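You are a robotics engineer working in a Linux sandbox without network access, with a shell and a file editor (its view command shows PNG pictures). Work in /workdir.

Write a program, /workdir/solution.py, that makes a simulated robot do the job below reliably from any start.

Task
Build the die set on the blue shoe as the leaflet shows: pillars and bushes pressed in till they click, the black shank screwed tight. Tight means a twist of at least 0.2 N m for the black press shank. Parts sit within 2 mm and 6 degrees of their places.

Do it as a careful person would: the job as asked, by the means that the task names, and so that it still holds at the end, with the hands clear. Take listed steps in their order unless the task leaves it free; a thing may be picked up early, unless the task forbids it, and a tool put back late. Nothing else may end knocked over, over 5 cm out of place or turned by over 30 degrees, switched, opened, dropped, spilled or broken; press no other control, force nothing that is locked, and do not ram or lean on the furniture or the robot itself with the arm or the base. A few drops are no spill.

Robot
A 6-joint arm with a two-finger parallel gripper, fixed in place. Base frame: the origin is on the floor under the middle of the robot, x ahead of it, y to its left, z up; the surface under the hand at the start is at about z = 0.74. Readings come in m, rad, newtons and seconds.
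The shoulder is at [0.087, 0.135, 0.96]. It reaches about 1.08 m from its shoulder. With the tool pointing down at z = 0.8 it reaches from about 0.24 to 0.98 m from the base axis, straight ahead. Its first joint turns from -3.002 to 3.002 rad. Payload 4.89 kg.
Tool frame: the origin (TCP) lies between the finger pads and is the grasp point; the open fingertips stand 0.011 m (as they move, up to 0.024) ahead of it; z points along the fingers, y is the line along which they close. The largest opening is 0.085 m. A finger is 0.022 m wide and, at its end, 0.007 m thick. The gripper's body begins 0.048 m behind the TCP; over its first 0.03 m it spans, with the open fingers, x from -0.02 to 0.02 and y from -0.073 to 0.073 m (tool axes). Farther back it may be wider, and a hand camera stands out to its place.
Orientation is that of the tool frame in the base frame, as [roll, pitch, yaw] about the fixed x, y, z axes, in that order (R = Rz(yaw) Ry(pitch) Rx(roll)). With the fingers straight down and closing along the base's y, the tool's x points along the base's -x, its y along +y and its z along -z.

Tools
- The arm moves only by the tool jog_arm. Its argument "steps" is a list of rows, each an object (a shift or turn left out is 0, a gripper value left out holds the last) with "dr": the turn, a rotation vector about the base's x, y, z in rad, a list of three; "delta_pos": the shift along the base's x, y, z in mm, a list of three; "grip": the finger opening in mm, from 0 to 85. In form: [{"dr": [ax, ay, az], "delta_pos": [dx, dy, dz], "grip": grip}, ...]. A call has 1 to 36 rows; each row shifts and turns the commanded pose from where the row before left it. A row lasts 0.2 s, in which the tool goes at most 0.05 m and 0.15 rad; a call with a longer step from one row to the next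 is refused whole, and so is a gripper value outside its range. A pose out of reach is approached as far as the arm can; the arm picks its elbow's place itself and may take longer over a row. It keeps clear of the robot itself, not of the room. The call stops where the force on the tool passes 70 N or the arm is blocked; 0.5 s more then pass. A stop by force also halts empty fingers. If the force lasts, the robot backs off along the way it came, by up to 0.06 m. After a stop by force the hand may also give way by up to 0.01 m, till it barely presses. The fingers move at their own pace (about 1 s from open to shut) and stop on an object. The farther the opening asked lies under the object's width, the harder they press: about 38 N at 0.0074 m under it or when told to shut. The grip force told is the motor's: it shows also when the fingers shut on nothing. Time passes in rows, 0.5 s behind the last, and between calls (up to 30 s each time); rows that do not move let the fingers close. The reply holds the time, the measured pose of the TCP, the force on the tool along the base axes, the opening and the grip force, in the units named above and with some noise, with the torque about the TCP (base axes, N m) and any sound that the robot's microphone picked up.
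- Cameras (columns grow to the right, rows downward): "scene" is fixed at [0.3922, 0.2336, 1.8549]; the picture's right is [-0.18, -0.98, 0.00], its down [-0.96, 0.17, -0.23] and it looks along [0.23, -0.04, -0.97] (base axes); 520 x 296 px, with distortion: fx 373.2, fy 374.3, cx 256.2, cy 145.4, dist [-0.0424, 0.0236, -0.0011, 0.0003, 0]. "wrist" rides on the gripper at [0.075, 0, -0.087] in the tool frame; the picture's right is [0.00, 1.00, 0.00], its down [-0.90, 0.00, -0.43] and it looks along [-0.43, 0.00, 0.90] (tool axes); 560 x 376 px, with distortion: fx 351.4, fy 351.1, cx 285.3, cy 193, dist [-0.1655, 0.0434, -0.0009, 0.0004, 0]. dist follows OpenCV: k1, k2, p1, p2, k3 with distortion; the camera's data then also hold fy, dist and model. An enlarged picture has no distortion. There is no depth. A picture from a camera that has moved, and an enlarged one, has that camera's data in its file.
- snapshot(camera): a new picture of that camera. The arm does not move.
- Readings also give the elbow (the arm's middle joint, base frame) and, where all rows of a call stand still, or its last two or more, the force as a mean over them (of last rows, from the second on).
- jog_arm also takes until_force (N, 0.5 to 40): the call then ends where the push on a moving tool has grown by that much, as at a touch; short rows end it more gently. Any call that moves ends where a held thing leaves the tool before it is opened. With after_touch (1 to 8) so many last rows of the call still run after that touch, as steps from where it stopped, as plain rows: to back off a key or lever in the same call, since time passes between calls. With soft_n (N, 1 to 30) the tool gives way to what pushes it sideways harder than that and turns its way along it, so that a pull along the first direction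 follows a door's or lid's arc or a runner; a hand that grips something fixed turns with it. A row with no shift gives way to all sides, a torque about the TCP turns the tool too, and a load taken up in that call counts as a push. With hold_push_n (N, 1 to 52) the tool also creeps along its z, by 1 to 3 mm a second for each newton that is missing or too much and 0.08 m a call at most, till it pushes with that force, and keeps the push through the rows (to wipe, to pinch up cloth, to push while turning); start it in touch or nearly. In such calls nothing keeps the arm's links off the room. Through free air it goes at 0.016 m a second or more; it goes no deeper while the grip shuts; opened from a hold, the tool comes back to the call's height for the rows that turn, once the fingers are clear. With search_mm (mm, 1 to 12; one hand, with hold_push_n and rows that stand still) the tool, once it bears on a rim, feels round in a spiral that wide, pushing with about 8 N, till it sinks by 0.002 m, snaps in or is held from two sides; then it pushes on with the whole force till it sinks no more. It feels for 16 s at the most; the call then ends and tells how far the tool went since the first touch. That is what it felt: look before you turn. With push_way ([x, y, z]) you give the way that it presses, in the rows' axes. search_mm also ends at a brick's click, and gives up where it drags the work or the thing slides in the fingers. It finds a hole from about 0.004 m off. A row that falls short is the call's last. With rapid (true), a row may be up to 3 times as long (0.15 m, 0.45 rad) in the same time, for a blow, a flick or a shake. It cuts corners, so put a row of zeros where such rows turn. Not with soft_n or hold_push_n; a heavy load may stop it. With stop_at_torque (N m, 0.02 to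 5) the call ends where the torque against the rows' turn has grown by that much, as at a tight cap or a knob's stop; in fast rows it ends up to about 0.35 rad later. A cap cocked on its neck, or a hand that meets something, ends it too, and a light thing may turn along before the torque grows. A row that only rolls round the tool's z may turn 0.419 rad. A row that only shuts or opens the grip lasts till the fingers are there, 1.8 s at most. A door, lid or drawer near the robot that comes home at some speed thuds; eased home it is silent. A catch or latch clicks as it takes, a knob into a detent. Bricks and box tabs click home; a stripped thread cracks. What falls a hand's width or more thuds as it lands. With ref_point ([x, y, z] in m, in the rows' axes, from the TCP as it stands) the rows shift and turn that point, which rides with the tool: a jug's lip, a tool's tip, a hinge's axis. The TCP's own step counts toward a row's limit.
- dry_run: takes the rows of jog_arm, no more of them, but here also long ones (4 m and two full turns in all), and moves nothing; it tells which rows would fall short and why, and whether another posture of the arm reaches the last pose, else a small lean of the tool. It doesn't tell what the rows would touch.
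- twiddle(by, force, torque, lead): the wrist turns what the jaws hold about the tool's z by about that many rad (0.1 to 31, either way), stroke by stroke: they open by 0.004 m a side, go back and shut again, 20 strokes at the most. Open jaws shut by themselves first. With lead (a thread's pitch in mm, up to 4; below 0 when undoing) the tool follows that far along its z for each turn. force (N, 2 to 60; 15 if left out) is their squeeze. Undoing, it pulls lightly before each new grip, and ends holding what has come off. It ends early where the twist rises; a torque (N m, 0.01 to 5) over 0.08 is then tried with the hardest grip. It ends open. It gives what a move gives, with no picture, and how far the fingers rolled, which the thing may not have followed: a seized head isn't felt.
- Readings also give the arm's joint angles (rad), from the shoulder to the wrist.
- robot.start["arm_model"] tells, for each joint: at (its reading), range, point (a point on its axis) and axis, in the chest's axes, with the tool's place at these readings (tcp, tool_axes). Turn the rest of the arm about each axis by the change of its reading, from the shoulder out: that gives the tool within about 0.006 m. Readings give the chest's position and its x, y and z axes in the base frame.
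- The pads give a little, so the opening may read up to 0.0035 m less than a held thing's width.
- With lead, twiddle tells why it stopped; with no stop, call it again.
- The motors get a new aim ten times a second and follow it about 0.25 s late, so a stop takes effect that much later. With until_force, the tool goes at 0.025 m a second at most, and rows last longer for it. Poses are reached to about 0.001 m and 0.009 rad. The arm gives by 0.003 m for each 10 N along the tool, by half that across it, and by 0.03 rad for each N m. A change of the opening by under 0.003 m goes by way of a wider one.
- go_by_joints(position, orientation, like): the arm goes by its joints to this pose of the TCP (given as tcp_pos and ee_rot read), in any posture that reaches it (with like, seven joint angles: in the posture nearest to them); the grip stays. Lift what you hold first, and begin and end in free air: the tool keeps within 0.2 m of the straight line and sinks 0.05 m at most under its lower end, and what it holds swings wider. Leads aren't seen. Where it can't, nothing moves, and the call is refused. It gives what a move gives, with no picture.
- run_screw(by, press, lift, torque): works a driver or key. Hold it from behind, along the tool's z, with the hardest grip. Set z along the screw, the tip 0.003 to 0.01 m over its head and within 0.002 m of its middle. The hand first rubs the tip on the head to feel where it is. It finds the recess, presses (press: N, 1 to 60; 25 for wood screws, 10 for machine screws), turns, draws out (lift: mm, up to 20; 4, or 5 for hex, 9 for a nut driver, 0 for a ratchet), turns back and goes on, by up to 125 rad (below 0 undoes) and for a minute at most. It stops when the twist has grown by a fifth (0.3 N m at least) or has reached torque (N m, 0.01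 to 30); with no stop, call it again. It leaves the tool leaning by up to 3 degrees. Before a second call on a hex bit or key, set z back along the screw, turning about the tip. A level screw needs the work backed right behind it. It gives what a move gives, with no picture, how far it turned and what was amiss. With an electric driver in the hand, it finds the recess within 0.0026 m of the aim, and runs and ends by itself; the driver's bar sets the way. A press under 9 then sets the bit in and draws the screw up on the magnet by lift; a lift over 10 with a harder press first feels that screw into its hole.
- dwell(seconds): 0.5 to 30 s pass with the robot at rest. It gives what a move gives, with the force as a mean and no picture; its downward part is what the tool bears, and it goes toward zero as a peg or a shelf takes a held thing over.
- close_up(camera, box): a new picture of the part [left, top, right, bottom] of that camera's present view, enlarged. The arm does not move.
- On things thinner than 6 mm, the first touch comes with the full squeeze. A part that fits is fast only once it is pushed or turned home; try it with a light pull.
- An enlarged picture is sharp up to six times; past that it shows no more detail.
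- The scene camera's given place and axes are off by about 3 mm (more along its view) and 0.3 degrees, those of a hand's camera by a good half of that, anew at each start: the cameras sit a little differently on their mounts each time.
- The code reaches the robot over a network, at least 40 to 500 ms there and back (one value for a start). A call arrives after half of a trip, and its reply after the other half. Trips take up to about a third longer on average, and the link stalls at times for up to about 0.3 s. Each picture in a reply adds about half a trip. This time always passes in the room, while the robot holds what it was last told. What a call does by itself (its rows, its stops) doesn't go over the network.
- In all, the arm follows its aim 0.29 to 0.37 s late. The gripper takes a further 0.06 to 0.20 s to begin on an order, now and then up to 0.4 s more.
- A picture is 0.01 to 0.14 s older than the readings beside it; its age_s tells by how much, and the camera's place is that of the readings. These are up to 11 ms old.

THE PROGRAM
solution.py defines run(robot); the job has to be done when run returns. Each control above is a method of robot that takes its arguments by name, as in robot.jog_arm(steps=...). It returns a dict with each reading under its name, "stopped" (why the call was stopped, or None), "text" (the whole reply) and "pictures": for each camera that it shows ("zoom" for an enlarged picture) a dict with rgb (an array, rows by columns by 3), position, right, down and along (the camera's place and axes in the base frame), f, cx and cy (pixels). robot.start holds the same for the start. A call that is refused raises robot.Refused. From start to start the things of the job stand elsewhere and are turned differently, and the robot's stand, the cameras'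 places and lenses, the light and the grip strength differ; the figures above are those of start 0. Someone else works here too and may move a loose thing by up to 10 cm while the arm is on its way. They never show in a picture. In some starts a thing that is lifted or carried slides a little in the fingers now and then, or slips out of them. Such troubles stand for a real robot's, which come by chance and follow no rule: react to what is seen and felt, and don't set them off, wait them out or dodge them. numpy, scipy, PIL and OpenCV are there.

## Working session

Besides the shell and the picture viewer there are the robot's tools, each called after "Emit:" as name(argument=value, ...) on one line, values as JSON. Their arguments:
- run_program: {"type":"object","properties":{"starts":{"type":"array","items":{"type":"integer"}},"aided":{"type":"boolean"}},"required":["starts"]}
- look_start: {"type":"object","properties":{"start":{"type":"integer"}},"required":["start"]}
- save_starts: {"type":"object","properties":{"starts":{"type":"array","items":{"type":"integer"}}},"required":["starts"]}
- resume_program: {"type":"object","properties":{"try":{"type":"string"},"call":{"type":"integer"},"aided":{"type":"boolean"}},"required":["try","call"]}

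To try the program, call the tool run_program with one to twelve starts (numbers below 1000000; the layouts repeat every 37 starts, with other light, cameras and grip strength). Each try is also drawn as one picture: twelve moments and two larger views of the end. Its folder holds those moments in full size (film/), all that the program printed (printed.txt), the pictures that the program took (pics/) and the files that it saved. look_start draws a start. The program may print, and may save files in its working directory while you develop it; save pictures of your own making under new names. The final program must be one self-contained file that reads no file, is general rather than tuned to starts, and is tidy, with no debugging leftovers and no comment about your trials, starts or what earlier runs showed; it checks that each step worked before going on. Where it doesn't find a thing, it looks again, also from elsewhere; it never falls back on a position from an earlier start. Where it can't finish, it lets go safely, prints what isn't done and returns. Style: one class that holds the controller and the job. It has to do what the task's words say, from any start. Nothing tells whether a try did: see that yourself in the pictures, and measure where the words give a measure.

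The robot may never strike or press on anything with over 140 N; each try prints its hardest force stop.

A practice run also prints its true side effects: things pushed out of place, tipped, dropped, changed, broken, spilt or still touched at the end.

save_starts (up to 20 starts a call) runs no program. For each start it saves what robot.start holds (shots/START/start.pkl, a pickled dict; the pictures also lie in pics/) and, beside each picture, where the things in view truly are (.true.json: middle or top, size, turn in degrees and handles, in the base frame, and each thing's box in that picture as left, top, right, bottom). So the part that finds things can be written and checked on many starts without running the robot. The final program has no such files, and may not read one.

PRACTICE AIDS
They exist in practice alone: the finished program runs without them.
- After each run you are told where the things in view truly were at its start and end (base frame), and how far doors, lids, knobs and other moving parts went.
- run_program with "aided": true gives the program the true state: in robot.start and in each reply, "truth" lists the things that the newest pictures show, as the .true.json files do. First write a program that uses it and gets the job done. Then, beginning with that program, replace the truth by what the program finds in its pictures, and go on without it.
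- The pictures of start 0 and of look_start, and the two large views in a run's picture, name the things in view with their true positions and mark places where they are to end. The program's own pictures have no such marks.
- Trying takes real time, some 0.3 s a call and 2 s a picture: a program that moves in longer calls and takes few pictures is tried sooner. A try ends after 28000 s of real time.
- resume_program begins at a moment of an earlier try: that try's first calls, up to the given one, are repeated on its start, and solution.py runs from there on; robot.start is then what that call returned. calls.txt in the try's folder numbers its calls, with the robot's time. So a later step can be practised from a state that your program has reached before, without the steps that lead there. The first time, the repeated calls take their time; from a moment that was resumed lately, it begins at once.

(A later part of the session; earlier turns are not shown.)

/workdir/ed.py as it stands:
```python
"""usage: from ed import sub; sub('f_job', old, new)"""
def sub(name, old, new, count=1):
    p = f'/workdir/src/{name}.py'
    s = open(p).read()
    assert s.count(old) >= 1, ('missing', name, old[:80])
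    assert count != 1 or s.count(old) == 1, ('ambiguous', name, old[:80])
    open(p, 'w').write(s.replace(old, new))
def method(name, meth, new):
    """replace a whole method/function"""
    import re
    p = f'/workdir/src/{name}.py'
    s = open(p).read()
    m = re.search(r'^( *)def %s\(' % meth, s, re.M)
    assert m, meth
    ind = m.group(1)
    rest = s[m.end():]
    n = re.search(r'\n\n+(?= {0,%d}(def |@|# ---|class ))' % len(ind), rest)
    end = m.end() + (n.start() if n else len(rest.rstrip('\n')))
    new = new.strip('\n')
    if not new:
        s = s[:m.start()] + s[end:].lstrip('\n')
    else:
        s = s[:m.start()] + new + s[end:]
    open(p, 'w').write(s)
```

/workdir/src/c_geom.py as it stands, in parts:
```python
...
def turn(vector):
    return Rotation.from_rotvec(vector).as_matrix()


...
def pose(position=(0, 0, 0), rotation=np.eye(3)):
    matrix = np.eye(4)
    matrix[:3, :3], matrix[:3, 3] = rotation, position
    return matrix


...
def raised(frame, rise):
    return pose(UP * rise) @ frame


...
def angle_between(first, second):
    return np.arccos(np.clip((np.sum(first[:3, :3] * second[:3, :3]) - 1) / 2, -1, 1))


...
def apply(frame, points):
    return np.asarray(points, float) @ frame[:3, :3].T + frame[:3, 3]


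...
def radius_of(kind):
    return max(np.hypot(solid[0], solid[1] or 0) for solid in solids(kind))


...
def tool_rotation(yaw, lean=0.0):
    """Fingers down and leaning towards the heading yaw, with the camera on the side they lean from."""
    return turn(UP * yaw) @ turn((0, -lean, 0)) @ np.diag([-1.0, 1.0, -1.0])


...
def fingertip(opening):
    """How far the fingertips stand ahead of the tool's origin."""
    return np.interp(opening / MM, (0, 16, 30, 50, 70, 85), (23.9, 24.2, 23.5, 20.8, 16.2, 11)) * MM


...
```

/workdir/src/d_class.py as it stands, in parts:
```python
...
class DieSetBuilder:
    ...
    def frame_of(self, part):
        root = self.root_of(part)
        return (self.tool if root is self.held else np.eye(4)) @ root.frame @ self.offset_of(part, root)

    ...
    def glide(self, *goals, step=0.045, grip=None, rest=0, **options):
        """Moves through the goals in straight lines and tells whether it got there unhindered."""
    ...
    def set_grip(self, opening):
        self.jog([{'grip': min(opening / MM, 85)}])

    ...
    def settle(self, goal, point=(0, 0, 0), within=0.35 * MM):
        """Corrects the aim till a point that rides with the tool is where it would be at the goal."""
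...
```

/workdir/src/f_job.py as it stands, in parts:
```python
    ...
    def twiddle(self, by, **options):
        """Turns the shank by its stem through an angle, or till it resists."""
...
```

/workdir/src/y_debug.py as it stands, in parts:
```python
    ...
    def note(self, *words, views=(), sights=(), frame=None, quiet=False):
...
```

```bash
cd /workdir && cat src/e_survey.py
```

```text
    # ---------------------------------------------------------------- finding

    def flatten(self, view):
        """A view as it falls on the bench: its colours, its edges as double-angle vectors, and where it shows."""
        camera = self.camera(view)
        eye, size = camera[:3, 3], 520
        corner = (eye + camera[:3, 2] * (TABLE - eye[2]) / camera[2, 2])[:2] - size / 2 * CELL
        points = np.dstack([*(np.indices((size, size)) * CELL + corner[:, None, None]), np.full((size, size), TABLE)])
        pixels, coarse = self.project(view, points).astype(np.float32), points[2::4, 2::4].reshape(-1, 3)

        def covered(bodies, grow):
            return np.kron(hidden(bodies, coarse, eye, grow).reshape(size // 4, -1), np.ones((4, 4), bool))
        shown = ((pixels > 2) & (pixels < view.size - 3)).all(2) & ~covered(view.fingers + view.load, 2.5 * MM)
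        image = cv2.remap(view.image, pixels, None, cv2.INTER_LINEAR, borderMode=cv2.BORDER_REPLICATE)
        strength, angle = thin_edges(image, 0.6)
        field = 2 * cv2.GaussianBlur(np.dstack([np.cos(2 * angle), np.sin(2 * angle)]) * strength[..., None], (0, 0), 0.8)
        field *= shown[..., None] / np.maximum(np.linalg.norm(field, axis=2, keepdims=True), 1)
        return Record(eye=eye, corner=corner, shown=shown, covered=covered, busy=thin_edges(image, 0.9)[0] > 0.7,
                      layers=np.dstack([field, shown]).astype(np.float32))

    def stack(self, flats, height, corner=CORNER, cells=CELLS):
        """The sum of flattened views over cells of the bench, each brought up to a height."""
        total = 0
        for flat in flats:
            scale = (flat.eye[2] - TABLE) / (flat.eye[2] - TABLE - height)
            x, y = (flat.eye[:2] + scale * (corner - flat.eye[:2]) - flat.corner) / CELL
            total = total + cv2.warpAffine(flat.layers, np.array([[scale, 0, y], [0, scale, x]]), cells[::-1],
                                           flags=cv2.INTER_LINEAR | cv2.WARP_INVERSE_MAP)
        return total

    def map_clutter(self, flats):
        """Heights over the bench up to which something that is not a known part may stand."""
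        def disc(diameter):
            return cv2.getStructuringElement(cv2.MORPH_ELLIPSE, (int(diameter / CELL) | 1,) * 2)
        carvers = []
        for flat in flats:
            busy = flat.busy & flat.shown & ~flat.covered(self.bodies(self.resting()), 7 * MM)
            busy = cv2.dilate(cv2.morphologyEx(busy.astype(np.uint8), cv2.MORPH_CLOSE, disc(0.05)), disc(0.005))
            layers = np.dstack([flat.shown & (busy == 0), flat.shown]).astype(np.float32)
            carvers.append(Record(eye=flat.eye, corner=flat.corner, layers=layers))
        heights, standing = np.zeros(CELLS), self.stack(carvers, 0.0)[..., 1] > 0.5
        for height in np.arange(0.0075, 0.27, 0.015):
            bare, shown = np.moveaxis(self.stack(carvers, height), 2, 0)
            standing &= bare <= 0.3 * shown
            heights += 0.015 * standing
        heights = cv2.morphologyEx(heights, cv2.MORPH_OPEN, disc(0.011))
        # A plain wall shows no edges, so one is assumed a little to the left of everything that was found.
        wall = max([0.42] + [self.frame_of(part)[1, 3] for part in self.resting()]) + 0.06
        heights[:, int((wall - CORNER[1]) / CELL):] = 1.0
        self.clutter = cv2.dilate(heights, disc(0.016))

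    def is_fixture(self, point):
        """Whether a point lies in clutter that was there while all parts were accounted for."""
        return self.fixtures is not None and self.fixtures[cells_of(point)]

    def plan_view(self, part, rest):
        """Points and tangents of the edges that a part and all that is seated on it show from straight above."""
        eye, found = UP * 5, []
        members = [(member.kind, rest @ self.offset_of(member, part)) for member in self.family(part)]
        for kind, frame in members:
            points, tangents = edges(kind, apply(inverse(frame), eye), CELL, False)
            points, tangents = apply(frame, points), tangents @ frame[:3, :3].T
            others = [(other, solids(name)) for name, other in members if other is not frame]
            shown = (np.abs(tangents[:, 2]) < 0.7) & ~hidden(others, points, eye, -0.3 * MM)
            found.append((points[shown], tangents[shown]))
        return tuple(np.vstack(column) for column in zip(*found))

    def candidates(self, flats, part, rest, floor, support, count):
        """The frames in which a part that rests in this way, on the support if any, fits the edges best."""
        rest = laid(part.kind, rest)
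        points, tangents = self.plan_view(part, rest)
        levels = np.round((points[:, 2] + floor) / (2 * MM)) * 2 * MM
        if abs(rest[2, 2]) < 0.99:
            levels[:] = np.median(levels)
        reach = np.hypot(points[:, 0], points[:, 1]).max()
        half, corner, cells = int(reach / CELL) + 2, CORNER, CELLS
        if support is not None:
            cells = (2 * (int(radius_of(support.kind) / CELL) + half),) * 2
            corner = self.frame_of(support)[:2, 3] - np.multiply(cells, CELL / 2)
        fields = {level: self.stack(flats, level, corner, cells) for level in np.unique(levels)}
        fields = {level: total[..., :2] / (total[..., 2:] + 0.7) for level, total in fields.items()}
        best, yaws = np.zeros(cells, np.float32), np.zeros(cells)
        for yaw in headings(part.kind, rest, 2.5 * CELL / reach):
            spots = np.rint(apply(upright(0, 0, 0, yaw), points)[:, :2] / CELL).astype(int) + half
            angles = -2 * (yaw + np.arctan2(tangents[:, 1], tangents[:, 0]))
            vectors, score = np.c_[np.cos(angles), np.sin(angles)] / len(points), 0
            for level, field in fields.items():
                kernel = np.zeros((2 * half + 1, 2 * half + 1, 2), np.float32)
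                np.add.at(kernel, tuple(spots[levels == level].T), vectors[levels == level])
                score = score + np.pad(cv2.matchTemplate(field, kernel, cv2.TM_CCORR), half)
            yaws[score > best] = yaw
            best = np.maximum(best, score)
        found = []
        while len(found) < count and best.max() > 0.16:
            cell = np.unravel_index(best.argmax(), cells)
            spot = corner + np.multiply(cell, CELL)
            cv2.circle(best, (int(cell[1]), int(cell[0])), int(max(0.008, reach / 3) / CELL), 0, -1)
            frame = upright(*spot, TABLE + floor, yaws[cell]) @ rest
            below = np.array([[*spot, self.frame_of(support)[2, 3] + MM]]) if support else None
            if self.vacant(part, frame) and (not support or distance_to(self.bodies([support]), below) < 6 * MM):
                found.append(frame)
        return found

    def vacant(self, part, frame):
        """Whether the upper core of a shape in this frame stays out of the parts already found."""
        points = apply(frame, skin_of(part.kind) * (0.7, 0.7, 0.8) + 0.1 * UP * height_of(part.kind))
        points = points[points[:, 2] >= np.percentile(points[:, 2], 70)]
        return distance_to(self.bodies(self.resting()), points).min() > -0.5 * MM

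    def confirm(self, views, part, frame):
        """Fits a part near a frame in the views that show it best; gives the quality and the frame."""
        part.frame = frame
        sights = self.sights(views, part, [part])
        counts = np.array([len(self.outline(sight, frame).local) for sight in sights])
        views = [views[k] for k in np.argsort(-counts)[:4] if counts[k] >= max(12, counts.max() / 2)]
        sights, place, part.frame = self.sights(views, part), self.slider(part, frame), None
        turns = part.kind in PLATES or abs(frame[2, 2]) < 0.99
        spread = (2 * MM, 2 * MM, 1e-6, 0.05 if turns else 1e-6)
        values, quality = self.polish(sights, place, np.zeros(4), spread, (3, 2, 1.2), fewest=12)
        doubts = sum(kind == part.kind and np.linalg.norm(spot - frame[:3, 3]) < 6 * MM for kind, spot in self.doubted)
        return quality - 0.08 * ((len(views) < 2) + doubts + 2 * self.is_fixture(frame[:3, 3])), place(values)

    def floors(self, kind, plates):
        """The heights over the bench at which a kind may stand on, or in, each of the plates."""
        return [(self.frame_of(plate)[2, 3] + height_of(plate.kind) - TABLE - depth, plate) for plate in plates
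                for depth in [0.0] + [18 * MM] * (plate.kind in STANDS and kind in RACKED) + [9.5 * MM] * (kind == 'shank')]

    def identify(self, views, flats, parts):
        """Looks for the parts whose places aren't known, as they usually stand: upright on the bench or in a stand."""
        options, stands = [], [part for part in self.resting() if part.kind in STANDS]
        for kind, part in {part.kind: part for part in parts if part.frame is None}.items():
            for floor, stand in [(0.0, None)] + [(10 * MM, stand) for stand in stands if kind in RACKED]:
                options += [(*self.confirm(views, part, frame), kind)
                            for frame in self.candidates(flats, part, np.eye(3), floor, stand, 2 if kind in PLATES else 5)]
        for quality, frame, kind in sorted(options, key=lambda option: -option[0]):
            part = next((part for part in parts if part.kind == kind and part.frame is None), None)
            self.note('  found' if part and quality > 0.5 else '  other', kind, frame[:3, 3] / MM, quality, quiet=quality < 0.42 or not self.vacant(Record(kind=kind), frame) or not part)  #D
            if part is not None and quality > 0.5 and self.vacant(part, frame):
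                part.frame = frame

    def leads(self, views, flats, part):
        """Spots at which a missing part may be, the likeliest first: blobs that nothing explains, rough matches
        in any rest on the bench or on a plate, and the surroundings of where it went missing."""
        kind, found = part.kind, []
        fresh = (self.clutter > 0) & (True if self.fixtures is None else ~self.fixtures)
        _, _, stats, centres = cv2.connectedComponentsWithStats(fresh.astype(np.uint8))
        for (*_, width, length, area), centre in zip(stats[1:], centres[1:]):
            if area > 60:
                misfit = abs(np.log(max(width, length) * CELL / (2 * reach_of(kind) + 0.015)))
                found.append((0.62 - 0.3 * misfit, CORNER + centre[::-1] * CELL))
        plates = [other for other in self.resting() if other.kind in PLATES]
        for rest, (floor, plate) in product(rests(kind), [(0.0, None)] + self.floors(kind, plates) * (kind not in PLATES)):
            for frame in self.candidates(flats, part, rest, floor, plate, 1 if plate else 4):
                quality, frame = self.confirm(views, part, frame)
                found.append((quality, middle_of(kind, frame)[:2]))
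        if part.last is not None:
            found += [(0.3, part.last[:2] + offset) for offset in product(0.035 * np.arange(-2, 3), repeat=2)]
            found = [(rank - np.linalg.norm(spot - part.last[:2]), spot) for rank, spot in found]
        spots = []
        for rank, spot in sorted(found, key=lambda lead: -lead[0]):
            if np.hypot(*spot) < 1.1 and all(np.linalg.norm(spot - other) > 0.015 for other in spots):
                spots.append(spot)
                self.note('  lead', spot / MM, rank, quiet=len(spots) > 5)  #D
        return spots

    def examine(self, part, spot):
        """Looks at a spot from two sides and fits a missing part there, as it may rest or lean.
        Tells whether it is there."""
        kind, reach, views = part.kind, reach_of(part.kind), []
        plates = [other for other in self.resting() if other.kind in PLATES and distance_to(
            self.bodies([other]), np.array([[*spot[:2], self.frame_of(other)[2, 3]]])) < 0.02]
        floors = {0.0} | {round(floor, 4) for floor, _ in self.floors(kind, plates)}
        area = np.vstack([ring(*spot[:2], TABLE + floor + MM, radius, 0.01)[0]
                          for floor, radius in product((0, max(floors)), (reach / 2, reach + 0.015))])
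        for _ in range(2):
            self.go_to_see(area, unlike=self.aim if views else None)
            views.append(self.look(area))
            self.mark_known(views[-1])
        sights = self.sights(views, part)
        open_sights = [Record(**{**vars(sight), 'others': []}) for sight in sights]
        slack = 0.8 * MM + reach / 50
        step, fits = 2.5 * slack / reach, [(0.42, None)]
        for give, rotations in ((1e-6, rests(kind)), (2 * MM, leanings(kind, step))):
            rough = []
            for floor, rotation in product(floors, rotations):
                for yaw in headings(kind, rotation, step):
                    place = self.slider(part, laid(kind, rotation, spot, TABLE + floor, yaw))
                    values, score = self.search(open_sights, place, np.zeros(2), [(0.022, 1.5 * slack)] * 2, slack)
                    rough.append((score, place(values)))
            rough = (frame for _, frame in sorted(rough, key=lambda fit: -fit[0]) if self.vacant(part, frame))
            for frame in islice(rough, 8):
                place, spread = self.slider(part, frame), np.array([2 * MM, 2 * MM, give, 2 * MM, give, give])
                spread[3:] /= reach
                values, quality = self.polish(sights, place, np.zeros(6), spread, (6, 5, 4, 3, 2, 1.5, 1))
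                shown, whole = (sum(len(self.outline(sight, place(values) @ sight.offset).local) for sight in group)
                                for group in (sights, open_sights))
                fits.append((quality * min(1, 2 * shown / max(whole, 1)) - 20 * give, place(values)))
            quality, part.frame = max(fits, key=lambda fit: fit[0])
            best = max(fits[1:], key=lambda fit: fit[0], default=(0, np.eye(4)))  #D
            self.note('examine', kind, spot[:2] / MM, 'lean' if give > MM else 'rest', best[0], middle_of(kind, best[1]) / MM, np.degrees(np.arccos(best[1][2, 2].round(6))), views=views * int(best[0] > 0.3), sights=sights, frame=best[1])  #D
            if quality > 0.5:
                break
            part.frame = part.frame if give > MM else None
        return part.frame is not None

    def mark_known(self, view):
        """Marks the edges of the known parts in a view, so that they aren't taken for those of another."""
        outlines = [self.outline(self.sights([view], part, [part])[0], self.frame_of(part)) for part in self.resting()]
        for outline in outlines:
            for pixel, normal in zip(outline.pixels, outline.normals):
                ends = np.rint(pixel + np.outer((-4, 4), normal[::-1] * (1, -1))).astype(int)
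                cv2.line(view.known, *ends.tolist(), 1, 5)

    def tour(self):
        """Pictures of the whole bench; each tour takes them from other places than the one before."""
        odd, views = self.surveys % 2, []
        self.surveys += 1
        across = np.linspace(-0.47, 0.27, 5) if odd else np.linspace(-0.55, 0.33, 6)
        for row, (x, lean) in enumerate(((0.53, -0.05), (0.67, 0.05), (0.8, 0.2)) if odd else
                                        ((0.5, -0.15), (0.65, -0.1), (0.8, 0.0))):
            for y in across[::1 if row % 2 else -1]:
                spot = np.array([x, y]) * min(1, 0.86 / np.hypot(x, y))
                yaw = np.interp(y, (-0.55, -0.3, 0.1, 0.33), (-0.6, 0, 0, 1.0))
                tool = pose((*spot, TABLE + 0.28), tool_rotation(yaw, lean))
                self.travel(tool, grip=None if self.held else 0)
                views.append(self.look())
        return views

    def survey(self, rounds):
        """Looks over the bench: checks the loose things that are known, finds the rest and maps the clutter.
        The more rounds have failed, the more leads it follows."""
        views, shoe = self.tour(), self.parts[0]
        loose = [part for part in self.parts if part.carrier is None and part is not self.held]
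        if not self.calibrated:
            flats = [self.flatten(view) for view in views]
            self.identify(views, flats, [shoe])
            self.map_clutter(flats)
            if shoe.frame is not None:
                self.calibrate(shoe)
            if not self.calibrated:
                shoe.frame = None
                return
        for part in loose:
            known = part.frame
            if known is not None:
                quality, frame = self.confirm(views, part, known)
                moved = np.linalg.norm(frame[:3, 3] - known[:3, 3]) > 1.5 * MM
                part.frame = frame if moved else known
                if quality < 0.35:
                    self.lose(part)
                self.note('  lost', part.kind, quality, quiet=quality >= 0.35)  #D
        flats = [self.flatten(view) for view in views]
        self.identify(views, flats, [part for part in loose if part.kind in PLATES])
        self.identify(views, flats, [part for part in loose if part.kind not in PLATES])
        self.map_clutter(flats)
        self.draw_map()  #D
        if self.fixtures is None and not self.missing():
            self.fixtures = cv2.dilate(self.clutter, np.ones((9, 9))) > 0
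        for part in self.missing():
            for spot in self.leads(views, flats, part)[:3 + 3 * rounds]:
                with suppress(Setback):
                    if self.examine(part, spot):
                        self.map_clutter(flats)
                        break

    def take_stock(self):
        """Looks for all missing parts: first where they went missing, then all over the bench."""
        for part in self.missing():
            if part.last is not None:
                with suppress(Setback):
                    self.examine(part, part.last)
        for rounds in range(3):
            if self.missing():
                self.survey(rounds)
        for part in self.missing():
            part.last = None

    def find(self, kind, loose=True):
        """The nearest part of a kind, after looking for it again if need be."""
        for again in (False, True):
            if again:
                self.take_stock()
            known = [part for part in self.resting() if part.kind == kind and (part.carrier is None or not loose)]
            if known:
                return min(known, key=lambda part: np.linalg.norm(self.frame_of(part)[:2, 3]))
        raise Impasse(f'no {kind} is to be seen')

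    def locate(self, part, handy=None):
        """Measures a loose part from close by, from another side if need be."""
        unlike = None
        for _ in range(2):
            self.go_to_see(self.top_edges(part), handy, unlike)
            frame, quality = self.measure(part, [self.look(self.points_of(part))], 7 * MM)
            if quality > 0.38:
                # The shoe's place is known from several sides, so a small difference is the single view's.
                corners = apply(frame, skin_of(part.kind)) - apply(part.frame, skin_of(part.kind))
                if part.kind != 'shoe' or np.abs(corners).max() > 0.8 * MM:
                    part.frame = frame
                return
            unlike = self.aim
        self.doubted.append((part.kind, part.frame[:3, 3]))
        self.lose(part)
        raise Setback(f'the {part.kind} is not where it was seen')

    def expect(self, part):
        """A last look before the hand closes in: a part that shows well enough has to be where it was measured."""
        view, frame = self.look(self.points_of(part)), self.frame_of(part)
        sights = self.sights([view], part)
        quality = self.polish(sights, self.slider(part, frame), np.zeros(4), (MM, MM, MM, 0.01), (6, 4, 3, 2, 1.5, 1))[1]
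        shown = sum(len(self.outline(sight, frame @ sight.offset).local) for sight in sights)
        self.note('expect', part.kind, quality, shown, views=[view], sights=sights, frame=frame, quiet=quality > 0.45)  #D
        if shown > 60 and quality < 0.22:
            raise Setback(f'the {part.kind} has been moved')
```

```bash
cd /workdir && cat > /tmp/e1.py <<'EOF'
from ed import sub, method
sub('b_models', "PITCH_MM = 1.25\nTIGHT = 0.2\n", "\n# The shank's thread: its pitch, the turn from where it takes to where the flange seats, and the twist asked for.\nPITCH_MM, THREAD, TIGHT = 1.25, 8 * np.pi, 0.2\n")
method('f_job', 'tighten', '''
    def wrench(self, width):
        """One stroke with the fingers on the shank's flange, in steps that get shorter as it resists.
        Gives the lasting twist that the wrist felt; single readings are too noisy for that."""
        start, felt = self.aim, [0.0] * 5
        while angle_between(self.aim, start) < 1.2 and abs(self.opening - width) < 3.5 * MM:
            step = np.interp(max(felt[-2:]), (0.6 * TIGHT, TIGHT), (0.07, 0.015))
            self.glide(pose(self.aim[:3, 3], turn(-step * UP) @ self.aim[:3, :3]))
            felt.append(self.moment[2])
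            slipping = np.sum(np.greater(felt, 1.2 * TIGHT)) > 24
            if np.median(felt[-5:]) > 2 * TIGHT or min(felt[-2:]) > 2.5 * TIGHT or slipping:
                break
        self.note('twist', angle_between(self.aim, start), np.array(felt[5:]).round(2) * 100, self.force, self.pops)  #D
        return max(np.median(felt[-5:]), min(felt[-2:]))

    def tighten(self, shank):
        """Takes the shank by its flange, where the pads have the most leverage, and turns it on till it is tight.
        Gives the twist."""
        width, twist = 2 * radius_of('shank'), 0.0
        centre = apply(self.frame_of(shank), UP * (STEPS['shank'].entry + 1.2 * MM + fingertip(width)))
        tool = pose(centre, tool_rotation(np.arctan2(centre[1], centre[0]) + 0.6))
        self.set_grip(width + 12 * MM)
        for _ in range(8):
            self.glide(raised(tool, 6 * MM), step=0.008)
            self.glide(tool, step=0.002, until_force=5)
            self.settle(tool, within=0.5 * MM)
            self.set_grip(0)
            self.say('flange')  #D
            earlier, twist = twist, self.wrench(width)
            self.set_grip(width + 12 * MM)
            if twist > 2 * TIGHT or min(twist, earlier) > 1.2 * TIGHT:
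                break
        return twist
''')
sub('f_job', """        thread = 2 * np.pi * step.entry / (PITCH_MM * MM)
        self.twiddle(thread, torque=1.25 * TIGHT)
""", """        # Twiddling stops short of the seat, for it would bear down hard enough there to loosen a bush.
        self.twiddle(THREAD - 1.2, torque=1.25 * TIGHT)
""")
sub('f_job', "self.twiddle(-0.7 * thread)", "self.twiddle(-1.3 * THREAD)")
sub('f_job', "elif seen > 3.5 * MM or gap > 1.8 * MM:", "elif seen > 3.5 * MM or gap > 2.8 * MM:")
sub('d_class', "        self.clicks += 'snap'", "        self.note('HEARD', heard, quiet=not heard)  #D\n        self.clicks += 'snap'")
EOF
PYTHONPATH=. python3 /tmp/e1.py && ./mk && cat lg ev && ls runs | tail -12; grep -n "twiddle" runs/017_start12/calls.txt runs/017_start18/calls.txt runs/017_start17/calls.txt | cut -c1-200
```

```text
1811 solution.py
#!/bin/bash
cat runs/$1*/log.txt | sed 's/the force on the tool changed by as much as was asked; the commanded pose now lies on the row.s line, as far along as the tool got/TOUCH/' | cut -c1-${2:-200}
#!/bin/bash
# notable events of a run
for d in runs/$1*; do echo == $d; ./lg ${d#runs/} ${2:-150} | awk '/ grasp /{if($5==g)next; g=$5} {print}' | grep -E "SETBACK|examine|grasp|rocked|searched|set down|dragged|SLID|pop| twist |travel|MISSING \[.+\]|hindered|expect|lost" | grep -v "expect spring 0.[345]\|expect shoe 0.00 0\|twiddled.*wrist" | awk '/ grasp /{if($5+0<1.2 || $4==k){k=$4; next}; k=$4} {print}'; done
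016_start7
017_start10
017_start11
017_start12
017_start16
017_start17
017_start18
017_start19
017_start9
018_start12
019_start17
020_start12
runs/017_start12/calls.txt:613:613 888.8 s twiddle
runs/017_start12/calls.txt:614:614 936.2 s twiddle
runs/017_start12/calls.txt:615:615 949.3 s twiddle
runs/017_start18/calls.txt:679:679 1196.8 s twiddle
runs/017_start18/calls.txt:680:680 1245.3 s twiddle
runs/017_start17/calls.txt:655:655 1098.4 s twiddle
runs/017_start17/calls.txt:656:656 1145.4 s twiddle
runs/017_start17/calls.txt:657:657 1158.6 s twiddle
```

Emit:
run_program(starts=[0,18,12,42,45,54,50,52])

```text
start 0: the program ran to its end; ended at 1119 s after 633 calls; force stops 0; side effects: none; picture: runs/021_start0/film.png
truly, at the start (base frame, m): blue die shoe middle [0.595, 0.167, 0.751], turned -104.0 degrees; steel dowel middle [0.81, 0.384, 0.772], turned -66.0 degrees; steel dowel middle [0.828, 0.344, 0.772], turned -66.0 degrees; black die plate middle [0.756, 0.198, 0.747], turned 11.0 degrees; brass stripper plate middle [0.484, 0.395, 0.746], turned 42.0 degrees; aluminium top shoe middle [0.562, -0.197, 0.749], turned 115.0 degrees; round die insert middle [0.825, -0.078, 0.747], turned -104.0 degrees; green die spring middle [0.444, 0.497, 0.765], turned -54.0 degrees; headed punch middle [0.472, 0.042, 0.765], turned 124.0 degrees; round die insert middle [0.675, -0.21, 0.747], turned -166.0 degrees; green die spring middle [0.572, 0.561, 0.765], turned -50.0 degrees; headed punch middle [0.852, -0.153, 0.765], turned -177.0 degrees; guide pillar middle [0.773, 0.468, 0.806], turned -66.0 degrees; guide pillar middle [0.792, 0.426, 0.806], turned -66.0 degrees; bronze guide bush middle [0.575, 0.024, 0.753], turned 80.0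 degrees; bronze guide bush middle [0.83, -0.296, 0.753], turned 168.0 degrees
truly, at the end (base frame, m): blue die shoe middle [0.595, 0.167, 0.751], turned -104.0 degrees; black die plate middle [0.595, 0.167, 0.769], turned 76.0 degrees; brass stripper plate middle [0.595, 0.167, 0.782], turned 76.0 degrees; aluminium top shoe middle [0.595, 0.167, 0.821], turned 76.0 degrees; green die spring middle [0.579, 0.103, 0.787], turned -53.0 degrees; guide pillar middle [0.611, 0.231, 0.8], turned -65.0 degrees; guide pillar middle [0.579, 0.103, 0.8], turned -65.0 degrees; bronze guide bush middle [0.579, 0.103, 0.827], turned 21.0 degrees; bronze guide bush middle [0.611, 0.231, 0.827], turned 125.0 degrees; black press shank middle [0.595, 0.167, 0.847], turned -50.0 degrees; short beech block middle [0.717, -0.045, 0.754], turned -90.0 degrees
The die set is built.

start 18: the program ran to its end; ended at 647 s after 368 calls; force stops 0; side effects: none; picture: runs/021_start18/film.png
truly, at the start (base frame, m): blue die shoe middle [0.817, 0.037, 0.751], turned -124.0 degrees; steel dowel middle [0.78, 0.288, 0.772], turned -66.0 degrees; steel dowel middle [0.798, 0.248, 0.772], turned -66.0 degrees; black die plate middle [0.531, 0.245, 0.747], turned 167.0 degrees; brass stripper plate middle [0.941, 0.296, 0.746], turned 99.0 degrees; aluminium top shoe middle [0.643, -0.064, 0.749], turned -81.0 degrees; round die insert middle [0.576, -0.188, 0.747], turned -69.0 degrees; green die spring middle [0.819, 0.471, 0.765], turned -70.0 degrees; headed punch middle [0.797, -0.421, 0.765], turned -103.0 degrees; round die insert middle [0.869, -0.333, 0.747], turned 138.0 degrees; green die spring middle [0.545, 0.104, 0.765], turned -49.0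 degrees; headed punch middle [0.749, -0.37, 0.765], turned -87.0 degrees; guide pillar middle [0.742, 0.372, 0.806], turned -66.0 degrees; guide pillar middle [0.761, 0.33, 0.806], turned -66.0 degrees; bronze guide bush middle [0.975, -0.392, 0.753], turned 118.0 degrees; bronze guide bush middle [0.728, -0.329, 0.753], turned 178.0 degrees
truly, at the end (base frame, m): blue die shoe middle [0.818, 0.037, 0.751], turned -124.0 degrees; steel dowel middle [0.81, 0.001, 0.772], turned 31.0 degrees; steel dowel middle [0.825, 0.073, 0.772], turned -69.0 degrees; black die plate middle [0.818, 0.038, 0.769], turned -124.0 degrees; brass stripper plate middle [0.867, 0.258, 0.746], turned 120.0 degrees; aluminium top shoe middle [0.643, -0.064, 0.749], turned -81.0 degrees; round die insert middle [0.81, 0.026, 0.769], turned -46.0 degrees; green die spring middle [0.819, 0.471, 0.765], turned -70.0 degrees; headed punch middle [0.797, -0.421, 0.765], turned -103.0 degrees; round die insert middle [0.825, 0.049, 0.769], turned 115.0 degrees; green die spring middle [0.545, 0.104, 0.765], turned -49.0 degrees; headed punch middle [0.749, -0.37, 0.765], turned -87.0 degrees; guide pillar middle [0.855, 0.092, 0.8], turned -71.0 degrees; guide pillar middle [0.78, -0.017, 0.8], turned -70.0 degrees; bronze guide bush middle [0.975, -0.392, 0.753], turned 118.0 degrees; bronze guide bush middle [0.728, -0.329, 0.753], turned 178.0 degrees
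Setback: the stripper has slipped out of the fingers.
Setback: the stripper can neither be gripped nor slid.
Setback: the stripper can neither be gripped nor slid.
Setback: the stripper can neither be gripped nor slid.
Setback: the stripper can neither be gripped nor slid.
Setback: the stripper can neither be gripped nor slid.
Setback: the stripper can neither be gripped nor slid.
Setback: the stripper can neither be gripped nor slid.
Setback: the stripper can neither be gripped nor slid.
Setback: the stripper can neither be gripped nor slid.
Setback: the stripper can neither be gripped nor slid.
Stopped: too many setbacks. Not done: stripper, spring, spring, bush, bush, top, punch, punch, shank

start 12: the program ran to its end; ended at 948 s after 622 calls; force stops 0; side effects: none; picture: runs/021_start12/film.png
truly, at the start (base frame, m): blue die shoe middle [0.832, -0.054, 0.751], turned 26.0 degrees; steel dowel middle [0.929, 0.145, 0.772], turned -81.0 degrees; steel dowel middle [0.936, 0.101, 0.772], turned -81.0 degrees; black die plate middle [0.588, 0.065, 0.747], turned -173.0 degrees; brass stripper plate middle [0.695, 0.396, 0.746], turned -141.0 degrees; aluminium top shoe middle [0.617, -0.232, 0.749], turned -133.0 degrees; round die insert middle [0.891, -0.188, 0.747], turned -175.0 degrees; green die spring middle [0.738, 0.064, 0.765], turned 123.0 degrees; headed punch middle [0.96, -0.458, 0.765], turned 14.0 degrees; round die insert middle [0.885, -0.545, 0.747], turned 160.0 degrees; green die spring middle [0.64, 0.284, 0.765], turned 104.0 degrees; headed punch middle [0.937, -0.166, 0.765], turned 86.0 degrees; guide pillar middle [0.915, 0.236, 0.806], turned -81.0 degrees; guide pillar middle [0.922, 0.19, 0.806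], turned -81.0 degrees; bronze guide bush middle [0.69, -0.054, 0.753], turned -51.0 degrees; bronze guide bush middle [0.814, -0.506, 0.753], turned -84.0 degrees
truly, at the end (base frame, m): blue die shoe middle [0.832, -0.054, 0.751], turned 26.0 degrees; steel dowel middle [0.857, -0.026, 0.772], turned 59.0 degrees; black die plate middle [0.832, -0.054, 0.769], turned -154.0 degrees; brass stripper plate middle [0.832, -0.054, 0.782], turned -154.0 degrees; aluminium top shoe middle [0.832, -0.054, 0.821], turned -154.0 degrees; green die spring middle [0.892, -0.025, 0.787], turned 119.0 degrees; green die spring middle [0.774, -0.082, 0.787], turned 100.0 degrees; guide pillar middle [0.892, -0.025, 0.8], turned -85.0 degrees; guide pillar middle [0.773, -0.082, 0.8], turned -86.0 degrees; bronze guide bush middle [0.773, -0.082, 0.827], turned -86.0 degrees; bronze guide bush middle [0.892, -0.025, 0.827], turned -89.0 degrees; black press shank middle [0.832, -0.054, 0.847], turned 33.0 degrees
The die set is built.

start 42: the program ran to its end; ended at 1186 s after 746 calls; force stops 0; side effects: none; picture: runs/021_start42/film.png
truly, at the start (base frame, m): blue die shoe middle [0.647, -0.066, 0.751], turned 23.0 degrees; black die plate middle [0.858, -0.048, 0.747], turned 65.0 degrees; brass stripper plate middle [0.649, 0.293, 0.746], turned 123.0 degrees; aluminium top shoe middle [0.675, -0.274, 0.749], turned -88.0 degrees; round die insert middle [0.793, -0.17, 0.747], turned 109.0 degrees; green die spring middle [0.858, 0.286, 0.765], turned -86.0 degrees; headed punch middle [0.679, -0.404, 0.765], turned -33.0 degrees; round die insert middle [0.632, -0.414, 0.747], turned -173.0 degrees; green die spring middle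 [0.737, 0.192, 0.765], turned 141.0 degrees; headed punch middle [0.494, -0.222, 0.765], turned 17.0 degrees; guide pillar middle [0.856, 0.21, 0.806], turned -77.0 degrees; guide pillar middle [0.866, 0.165, 0.806], turned -77.0 degrees; bronze guide bush middle [0.907, -0.325, 0.753], turned -147.0 degrees; bronze guide bush middle [0.556, -0.399, 0.753], turned 149.0 degrees; black press shank middle [0.697, -0.201, 0.784], turned 57.0 degrees; short beech block middle [0.767, -0.295, 0.754], turned -90.0 degrees
truly, at the end (base frame, m): blue die shoe middle [0.647, -0.066, 0.751], turned 23.0 degrees; black die plate middle [0.647, -0.065, 0.769], turned 23.0 degrees; brass stripper plate middle [0.646, -0.066, 0.782], turned 23.0 degrees; aluminium top shoe middle [0.647, -0.066, 0.821], turned -158.0 degrees; green die spring middle [0.708, -0.04, 0.787], turned -126.0 degrees; green die spring middle [0.586, -0.091, 0.787], turned -158.0 degrees; guide pillar middle [0.586, -0.091, 0.8], turned -84.0 degrees; guide pillar middle [0.708, -0.04, 0.8], turned -84.0 degrees; bronze guide bush middle [0.708, -0.04, 0.827], turned 160.0 degrees; bronze guide bush middle [0.586, -0.091, 0.827], turned 127.0 degrees; black press shank middle [0.647, -0.066, 0.847], turned 4.0 degrees; short beech block middle [0.767, -0.295, 0.754], turned -90.0 degrees
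Setback: the stripper has slipped out of the fingers.
Setback: the spring has slipped out of the fingers.
The die set is built.

start 45: the program ran to its end; ended at 995 s after 623 calls; force stops 0; side effects: none; picture: runs/021_start45/film.png
truly, at the start (base frame, m): blue die shoe middle [0.762, 0.075, 0.751], turned -175.0 degrees; black die plate middle [0.526, 0.143, 0.747], turned -30.0 degrees; brass stripper plate middle [0.65, 0.294, 0.746], turned -80.0 degrees; aluminium top shoe middle [0.677, -0.158, 0.749], turned -89.0 degrees; round die insert middle [0.508, -0.403, 0.747], turned -9.0 degrees; green die spring middle [0.49, 0.306, 0.765], turned 152.0 degrees; headed punch middle [0.769, -0.465, 0.765], turned -178.0 degrees; green die spring middle [0.679, 0.4, 0.765], turned -15.0 degrees; headed punch middle [0.604, -0.03, 0.765], turned -36.0 degrees; guide pillar middle [0.871, 0.319, 0.806], turned -115.0 degrees; guide pillar middle [0.851, 0.278, 0.806], turned -115.0 degrees; bronze guide bush middle [0.665, -0.374, 0.753], turned 53.0 degrees; bronze guide bush middle [0.505, -0.153, 0.753], turned 38.0 degrees; black press shank middle [0.748, -0.07, 0.766], turned 115.0 degrees
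truly, at the end (base frame, m): blue die shoe middle [0.762, 0.075, 0.751], turned -175.0 degrees; black die plate middle [0.762, 0.074, 0.769], turned 5.0 degrees; brass stripper plate middle [0.761, 0.074, 0.782], turned -175.0 degrees; aluminium top shoe middle [0.762, 0.075, 0.821], turned 5.0 degrees; green die spring middle [0.696, 0.069, 0.787], turned 156.0 degrees; guide pillar middle [0.828, 0.08, 0.8], turned -110.0 degrees; guide pillar middle [0.696, 0.069, 0.8], turned -111.0 degrees; bronze guide bush middle [0.696, 0.069, 0.827], turned 146.0 degrees; bronze guide bush middle [0.827, 0.08, 0.827], turned 132.0 degrees; black press shank middle [0.762, 0.075, 0.847], turned 132.0 degrees
The die set is built.

start 54: the program ran to its end; ended at 979 s after 670 calls; force stops 0; side effects: none; picture: runs/021_start54/film.png
truly, at the start (base frame, m): blue die shoe middle [0.733, 0.04, 0.751], turned -82.0 degrees; steel dowel middle [0.868, 0.275, 0.772], turned -73.0 degrees; steel dowel middle [0.881, 0.233, 0.772], turned -73.0 degrees; black die plate middle [0.9, 0.076, 0.747], turned -11.0 degrees; brass stripper plate middle [0.568, 0.096, 0.746], turned 112.0 degrees; aluminium top shoe middle [0.641, -0.146, 0.749], turned -163.0 degrees; round die insert middle [0.562, -0.226, 0.747], turned 74.0 degrees; green die spring middle [0.628, 0.232, 0.765], turned 112.0 degrees; headed punch middle [0.886, -0.096, 0.765], turned -9.0 degrees; round die insert middle [0.647, -0.315, 0.747], turned -51.0 degrees; green die spring middle [0.784, 0.511, 0.765], turned -35.0 degrees; headed punch middle [0.899, -0.06, 0.765], turned 119.0 degrees; guide pillar middle [0.841, 0.363, 0.806], turned -73.0 degrees; guide pillar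 middle [0.854, 0.319, 0.806], turned -73.0 degrees; bronze guide bush middle [0.516, -0.241, 0.753], turned 144.0 degrees; bronze guide bush middle [0.922, -0.185, 0.753], turned 33.0 degrees
truly, at the end (base frame, m): blue die shoe middle [0.733, 0.04, 0.751], turned -83.0 degrees; steel dowel middle [0.715, 0.072, 0.772], turned -68.0 degrees; black die plate middle [0.733, 0.04, 0.769], turned -83.0 degrees; brass stripper plate middle [0.734, 0.04, 0.782], turned 97.0 degrees; aluminium top shoe middle [0.733, 0.04, 0.821], turned -83.0 degrees; green die spring middle [0.742, -0.025, 0.787], turned 119.0 degrees; green die spring middle [0.725, 0.105, 0.787], turned 3.0 degrees; guide pillar middle [0.725, 0.106, 0.8], turned -66.0 degrees; guide pillar middle [0.742, -0.025, 0.8], turned -51.0 degrees; bronze guide bush middle [0.741, -0.025, 0.827], turned -134.0 degrees; bronze guide bush middle [0.725, 0.106, 0.827], turned 115.0 degrees; black press shank middle [0.733, 0.04, 0.847], turned 142.0 degrees
Setback: the insert has been moved.
Setback: the insert is not where it was seen.
The die set is built.

start 50: the program ran to its end; ended at 1340 s after 841 calls; force stops 0; side effects: none; picture: runs/021_start50/film.png
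truly, at the start (base frame, m): blue die shoe middle [0.697, 0.007, 0.751], turned 42.0 degrees; steel dowel middle [0.693, 0.204, 0.772], turned -87.0 degrees; steel dowel middle [0.696, 0.16, 0.772], turned -87.0 degrees; black die plate middle [0.814, 0.212, 0.747], turned 34.0 degrees; brass stripper plate middle [0.575, 0.347, 0.746], turned -111.0 degrees; aluminium top shoe middle [0.57, -0.314, 0.749], turned -161.0 degrees; round die insert middle [0.815, -0.278, 0.747], turned 28.0 degrees; green die spring middle [0.906, 0.442, 0.765], turned -61.0 degrees; headed punch middle [0.742, -0.412, 0.765], turned 10.0 degrees; round die insert middle [0.862, -0.257, 0.747], turned -137.0 degrees; green die spring middle [0.439, 0.211, 0.765], turned -174.0 degrees; headed punch middle [0.688, -0.401, 0.765], turned -7.0 degrees; guide pillar middle [0.689, 0.296, 0.806], turned -87.0 degrees; guide pillar middle [0.691, 0.25, 0.806], turned -87.0 degrees; bronze guide bush middle [0.821, -0.207, 0.753], turned -141.0 degrees; bronze guide bush middle [0.486, -0.149, 0.753], turned -132.0 degrees
truly, at the end (base frame, m): blue die shoe middle [0.697, 0.007, 0.751], turned 42.0 degrees; black die plate middle [0.697, 0.007, 0.769], turned 42.0 degrees; brass stripper plate middle [0.697, 0.007, 0.782], turned -138.0 degrees; aluminium top shoe middle [0.697, 0.007, 0.821], turned -138.0 degrees; green die spring middle [0.747, 0.051, 0.787], turned -77.0 degrees; green die spring middle [0.649, -0.037, 0.787], turned -176.0 degrees; guide pillar middle [0.746, 0.052, 0.8], turned -90.0 degrees; guide pillar middle [0.649, -0.037, 0.8], turned -90.0 degrees; bronze guide bush middle [0.746, 0.051, 0.827], turned 152.0 degrees; bronze guide bush middle [0.648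, -0.037, 0.827], turned -106.0 degrees; black press shank middle [0.697, 0.007, 0.847], turned 37.0 degrees; short beech block middle [0.717, -0.195, 0.754], turned -90.0 degrees; drilled beech block middle [0.692, 0.228, 0.754], turned -87.0 degrees
Setback: the bush has slipped out of the fingers.
The die set is built.

start 52: the program ran to its end; ended at 1062 s after 765 calls; force stops 0; side effects: none; picture: runs/021_start52/film.png
truly, at the start (base frame, m): blue die shoe middle [0.661, -0.033, 0.751], turned -7.0 degrees; steel dowel middle [0.742, 0.132, 0.772], turned -107.0 degrees; steel dowel middle [0.73, 0.09, 0.772], turned -107.0 degrees; black die plate middle [0.658, 0.335, 0.747], turned -80.0 degrees; brass stripper plate middle [0.967, 0.315, 0.746], turned 4.0 degrees; aluminium top shoe middle [0.731, -0.246, 0.749], turned -92.0 degrees; round die insert middle [0.663, -0.352, 0.747], turned 150.0 degrees; green die spring middle [0.869, 0.128, 0.765], turned -9.0 degrees; headed punch middle [0.583, -0.36, 0.765], turned 115.0 degrees; round die insert middle [0.826, -0.481, 0.747], turned 21.0 degrees; green die spring middle [0.856, 0.195, 0.765], turned 166.0 degrees; headed punch middle [0.842, -0.126, 0.765], turned 170.0 degrees; guide pillar middle [0.768, 0.22, 0.806], turned -107.0 degrees; guide pillar middle [0.755, 0.176, 0.806], turned -107.0 degrees; bronze guide bush middle [0.919, -0.574, 0.753], turned -92.0 degrees; bronze guide bush middle [0.75, -0.543, 0.753], turned -151.0 degrees
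truly, at the end (base frame, m): blue die shoe middle [0.661, -0.033, 0.751], turned -7.0 degrees; steel dowel middle [0.696, -0.023, 0.772], turned 159.0 degrees; black die plate middle [0.66, -0.033, 0.769], turned -7.0 degrees; brass stripper plate middle [0.661, -0.033, 0.782], turned -7.0 degrees; aluminium top shoe middle [0.661, -0.033, 0.821], turned -8.0 degrees; green die spring middle [0.596, -0.024, 0.787], turned -8.0 degrees; green die spring middle [0.726, -0.041, 0.787], turned -169.0 degrees; guide pillar middle [0.595, -0.024, 0.8], turned -99.0 degrees; guide pillar middle [0.726, -0.041, 0.8], turned -114.0 degrees; bronze guide bush middle [0.595, -0.024, 0.827], turned -10.0 degrees; bronze guide bush middle [0.726, -0.042, 0.827], turned -69.0 degrees; black press shank middle [0.661, -0.033, 0.847], turned -87.0 degrees; drilled beech block middle [0.749, 0.155, 0.754], turned -107.0 degrees
Setback: the die has been moved.
Setback: the die is not where it was seen.
Setback: the stripper has slipped out of the fingers.
Setback: the stripper has slipped out of the fingers.
The die set is built.
```

```bash
cd /workdir && ./lg 021_start18 170 | tail -60; for d in runs/021*; do echo == $d; grep -E " twist |twiddled|pop" $d/log.txt | cut -c1-420; done
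```

```text
 452.5 c48 grasp stripper 100.00 None None 
 464.6 c49 touch [940.  285.9 777.5] [-3.2 -0.9 13.3] [-0.03, 0.19, 0.02] open 20.7 0.80 
 468.2 c49 dragged [885.1 231.1 777.4] [ 3.7  5.7 13.8] [0.23, -0.07, 0.0] open 22.2 2.70 
 473.9 c50 examine stripper [885.1 239.3] rest 0.72 [888.  243.6 746. ] 0.00 d041 d042
 479.1 c50 measure stripper [ 0.1 -0.2 -0.   2.3] 0.69 d043
 488.7 c50 gripped [888.3 243.3 763.6] [-0.3 -0.1  0.3] [0.02, -0.01, -0.01] open 50.0 19.80 
 488.7 c50 measure stripper [0.7 0.5 0.  1.4] 0.62 d044
 488.7 c50 ref [-0.3  0.2 -2.3] 0.62 0.61 hold [-0.4 20.8 -3.1] 
 494.6 c51 hindered [888.3 107.1 894.5] [-0.1 -1.4  0.4] [0.18, 0.0, -0.02] open 0.4 16.10 stopped in row 9: the held thing left the tool; the commanded pose is now the m
 494.6 c51 SETBACK the stripper has slipped out of the fingers 
 501.1 c52 examine stripper [888.3 107.1] rest 0.03 [909.3 113.9 768. ] 0.00 
 501.1 c74 examine stripper [888.3 107.1] lean 0.03 [909.3 113.9 768. ] 0.00 
 568.8 c82 MISSING ['stripper'] 
 568.8 c83   lead [874.7 254.6] 0.47 
 568.8 c83   lead [1003.  100.] 0.32 
 568.8 c83   lead [888.3 107.1] 0.30 
 568.8 c83   lead [888.3  72.1] 0.27 
 568.8 c83   lead [888.3 142.1] 0.27 
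 585.6 c85 examine stripper [874.7 254.6] rest 0.33 [866.8 258.9 746. ] 0.00 d045 d046
 585.6 c96 examine stripper [874.7 254.6] lean 0.43 [867.3 258.  743.1] 0.41 d047 d048
 585.6 c99 grasp stripper 100.00 None None 
 603.4 c100 measure stripper [ 0.2 -0.5  0.  -2. ] 0.47 d049
 603.4 c100 grasp stripper 100.00 None None 
 603.4 c100 SETBACK the stripper can neither be gripped nor slid 
 606.0 c100 grasp stripper 100.00 None None 
 607.6 c100 measure stripper [-0.2  0.4  0.  -0.3] 0.47 d050
 607.6 c100 grasp stripper 100.00 None None 
 607.6 c100 SETBACK the stripper can neither be gripped nor slid 
 610.2 c100 grasp stripper 100.00 None None 
 611.8 c100 measure stripper [ 0.1 -0.3  0.   0.2] 0.46 d051
 611.8 c100 grasp stripper 100.00 None None 
 611.8 c101 SETBACK the stripper can neither be gripped nor slid 
 614.2 c101 grasp stripper 100.00 None None 
 615.8 c101 measure stripper [0.1 0.3 0.  0.3] 0.48 d052
 615.8 c101 grasp stripper 100.00 None None 
 615.8 c101 SETBACK the stripper can neither be gripped nor slid 
 618.4 c101 grasp stripper 100.00 None None 
 620.0 c101 measure stripper [-0.1 -0.2  0.   0.2] 0.46 d053
 620.0 c101 grasp stripper 100.00 None None 
 620.0 c101 SETBACK the stripper can neither be gripped nor slid 
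 622.6 c101 grasp stripper 100.00 None None 
 624.2 c101 measure stripper [-0.1  0.1  0.  -0. ] 0.47 d054
 624.2 c101 grasp stripper 100.00 None None 
 624.2 c102 SETBACK the stripper can neither be gripped nor slid 
 626.6 c102 grasp stripper 100.00 None None 
 628.2 c102 measure stripper [ 0.1 -0.3  0.  -0.2] 0.47 d055
 628.2 c102 grasp stripper 100.00 None None 
 628.2 c102 SETBACK the stripper can neither be gripped nor slid 
 630.6 c102 grasp stripper 100.00 None None 
 632.2 c102 measure stripper [ 0.1  0.2  0.  -0.6] 0.47 d056
 632.2 c102 grasp stripper 100.00 None None 
 632.2 c103 SETBACK the stripper can neither be gripped nor slid 
 634.9 c103 grasp stripper 100.00 None None 
 636.5 c103 measure stripper [-0.1  0.   0.   0.2] 0.46 d057
 636.5 c103 grasp stripper 100.00 None None 
 636.5 c103 SETBACK the stripper can neither be gripped nor slid 
 639.1 c103 grasp stripper 100.00 None None 
 640.7 c103 measure stripper [ 0.   0.1  0.  -0.2] 0.47 d058
 640.7 c103 grasp stripper 100.00 None None 
 640.7 c103 SETBACK the stripper can neither be gripped nor slid 
== runs/021_start0
1003.3 c72 twiddled [595.  167.4 823.6] [ 0.  -0.1 -0.1] [-0.03, 0.0, 0.01] open 37.9 0.10 fingers rolled: 18.326 strokes: 7 
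1033.0 c72 twiddled [594.7 168.1 823.3] [-0.1 -0.1 -0.2] [-0.03, -0.01, 0.01] open 37.9 0.00 fingers rolled: 5.603 strokes: 3 
1070.6 c72 twist 1.24 [ 3.  4.  3.  5.  3.  0.  4.  6.  3.  2.  1.  6.  2.  5. 10. 10. 15. -1.] [-3.4 -0.5  0.7] 0 
1109.5 c72 twist 0.64 [ 0.  8.  8.  9. 18. 14. 15. 22. 25. 31. 26. 40. 29. 44. 31. 36. 51. 36.
== runs/021_start12
 866.8 c73 twiddled [831.9 -53.5 823.2] [-0.2  0.  -0.4] [0.02, 0.01, 0.04] open 38.0 0.00 fingers rolled: 18.326 strokes: 7 
 896.6 c73 twiddled [832.3 -54.4 822.5] [0.1 0.1 0.1] [-0.02, 0.02, 0.0] open 38.0 0.00 fingers rolled: 5.603 strokes: 3 
 926.2 c73 twist 1.21 [ 7.  1.  5.  1.  3.  0.  1.  4.  5.  4.  6.  6.  2.  8.  5.  4. 34. 30.] [-2.4 -2.6  1.2] 0 
 941.3 c73 twist 0.09 [54. 54.] [ 2.5 -1.4  0. ] 0 
== runs/021_start18
== runs/021_start42
1099.9 c134 twiddled [645.9 -65.8 823.7] [-0.1  0.2 -0.6] [-0.01, 0.02, 0.02] open 38.1 0.00 fingers rolled: 18.326 strokes: 7 
1129.7 c134 twiddled [647.2 -65.5 823.4] [-0.1  0.  -0.1] [0.02, 0.02, -0.01] open 38.1 0.10 fingers rolled: 5.603 strokes: 3 
1160.6 c134 twist 1.22 [ 3.  3.  2.  5.  2.  4.  5.  5.  3.  2.  4.  5.  3.  2.  2.  3. 18. 34.] [-4.1  1.2  0.3] 0 
1177.8 c134 twist 0.13 [39. 38. 46. 48. 55.] [-2.5  0.2  3.1] 0 
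== runs/021_start45
 895.7 c72 twiddled [760.9  74.1 822.9] [ 0.1  0.  -0.2] [0.0, -0.03, -0.01] open 38.2 0.10 fingers rolled: 18.326 strokes: 7 
 924.9 c72 twiddled [762.4  73.8 821.7] [ 0.2 -0.   0.1] [-0.02, 0.03, 0.0] open 38.2 0.00 fingers rolled: 5.603 strokes: 3 
 964.1 c72 twist 1.21 [ 6.  3.  0.  5.  2.  1.  1.  1.  2. -1.  2.  4. 15. 14. 20. 22. 29. 24.
 985.6 c72 twist 0.33 [ 8. 15. 19. 23. 23. 29. 32. 39. 36. 42. 47. 42.] [ 0.6 -0.6  2.5] 0 
== runs/021_start50
 966.9 c178 HEARD heard: pop 
1253.5 c194 twiddled [697.2   6.6 822.4] [-0.3  0.3 -0. ] [0.01, 0.0, 0.01] open 38.0 0.10 fingers rolled: 18.151 strokes: 7 
1282.0 c194 twiddled [696.2   6.  821.9] [0.1 0.3 0.1] [-0.03, 0.0, 0.02] open 38.0 0.10 fingers rolled: 5.777 strokes: 3 
1315.8 c194 twist 1.26 [-1.  1.  3.  2.  1.  5.  7.  3.  5.  2.  5.  3.  5. 21. 18. 27. 21.  3.
1333.9 c194 twist 0.17 [25. 24. 27. 32. 39. 49. 50. 51.] [ 2.8 -1.4  2.8] 0 
== runs/021_start52
 976.1 c127 twiddled [661.2 -33.4 823.4] [-0.1  0.1 -0.4] [0.01, -0.01, 0.03] open 38.6 0.10 fingers rolled: 18.151 strokes: 7 
1004.7 c127 twiddled [660.5 -33.6 822.9] [-0.   0.1  0.1] [0.02, 0.0, -0.02] open 38.6 0.10 fingers rolled: 5.777 strokes: 3 
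1031.1 c127 twist 1.23 [ 1.  1.  2.  3.  3.  7.  1.  2.  2.  3.  1.  5.  4.  3. 27. 28.  5.  2.
1055.1 c127 twist 0.35 [14. 18. 21. 17. 22. 27. 30. 33. 33. 37. 34. 42. 37. 39. 45. 46.] [ 0.2 -0.5  0. ] 0 
== runs/021_start54
 881.5 c85 twiddled [732.3  39.7 822.8] [-0.1  0.1 -0.4] [0.0, -0.01, 0.02] open 38.0 0.10 fingers rolled: 18.326 strokes: 7 
 911.9 c85 twiddled [732.6  40.1 821.3] [ 0.1  0.3 -0.1] [0.04, -0.01, 0.0] open 38.0 0.00 fingers rolled: 5.603 strokes: 3 
 946.9 c85 twist 1.20 [ 2.  0.  4.  2.  5. -2. -3.  1.  3.  3.  4.  2.  1.  3. 15. 26. 32. 32.
 970.7 c85 twist 0.35 [12. 21. 10. 23. 17. 23. 34. 30. 35. 36. 30. 42. 32. 52. 40. 41.] [-1.6 -2.4 -0.3] 0 
```

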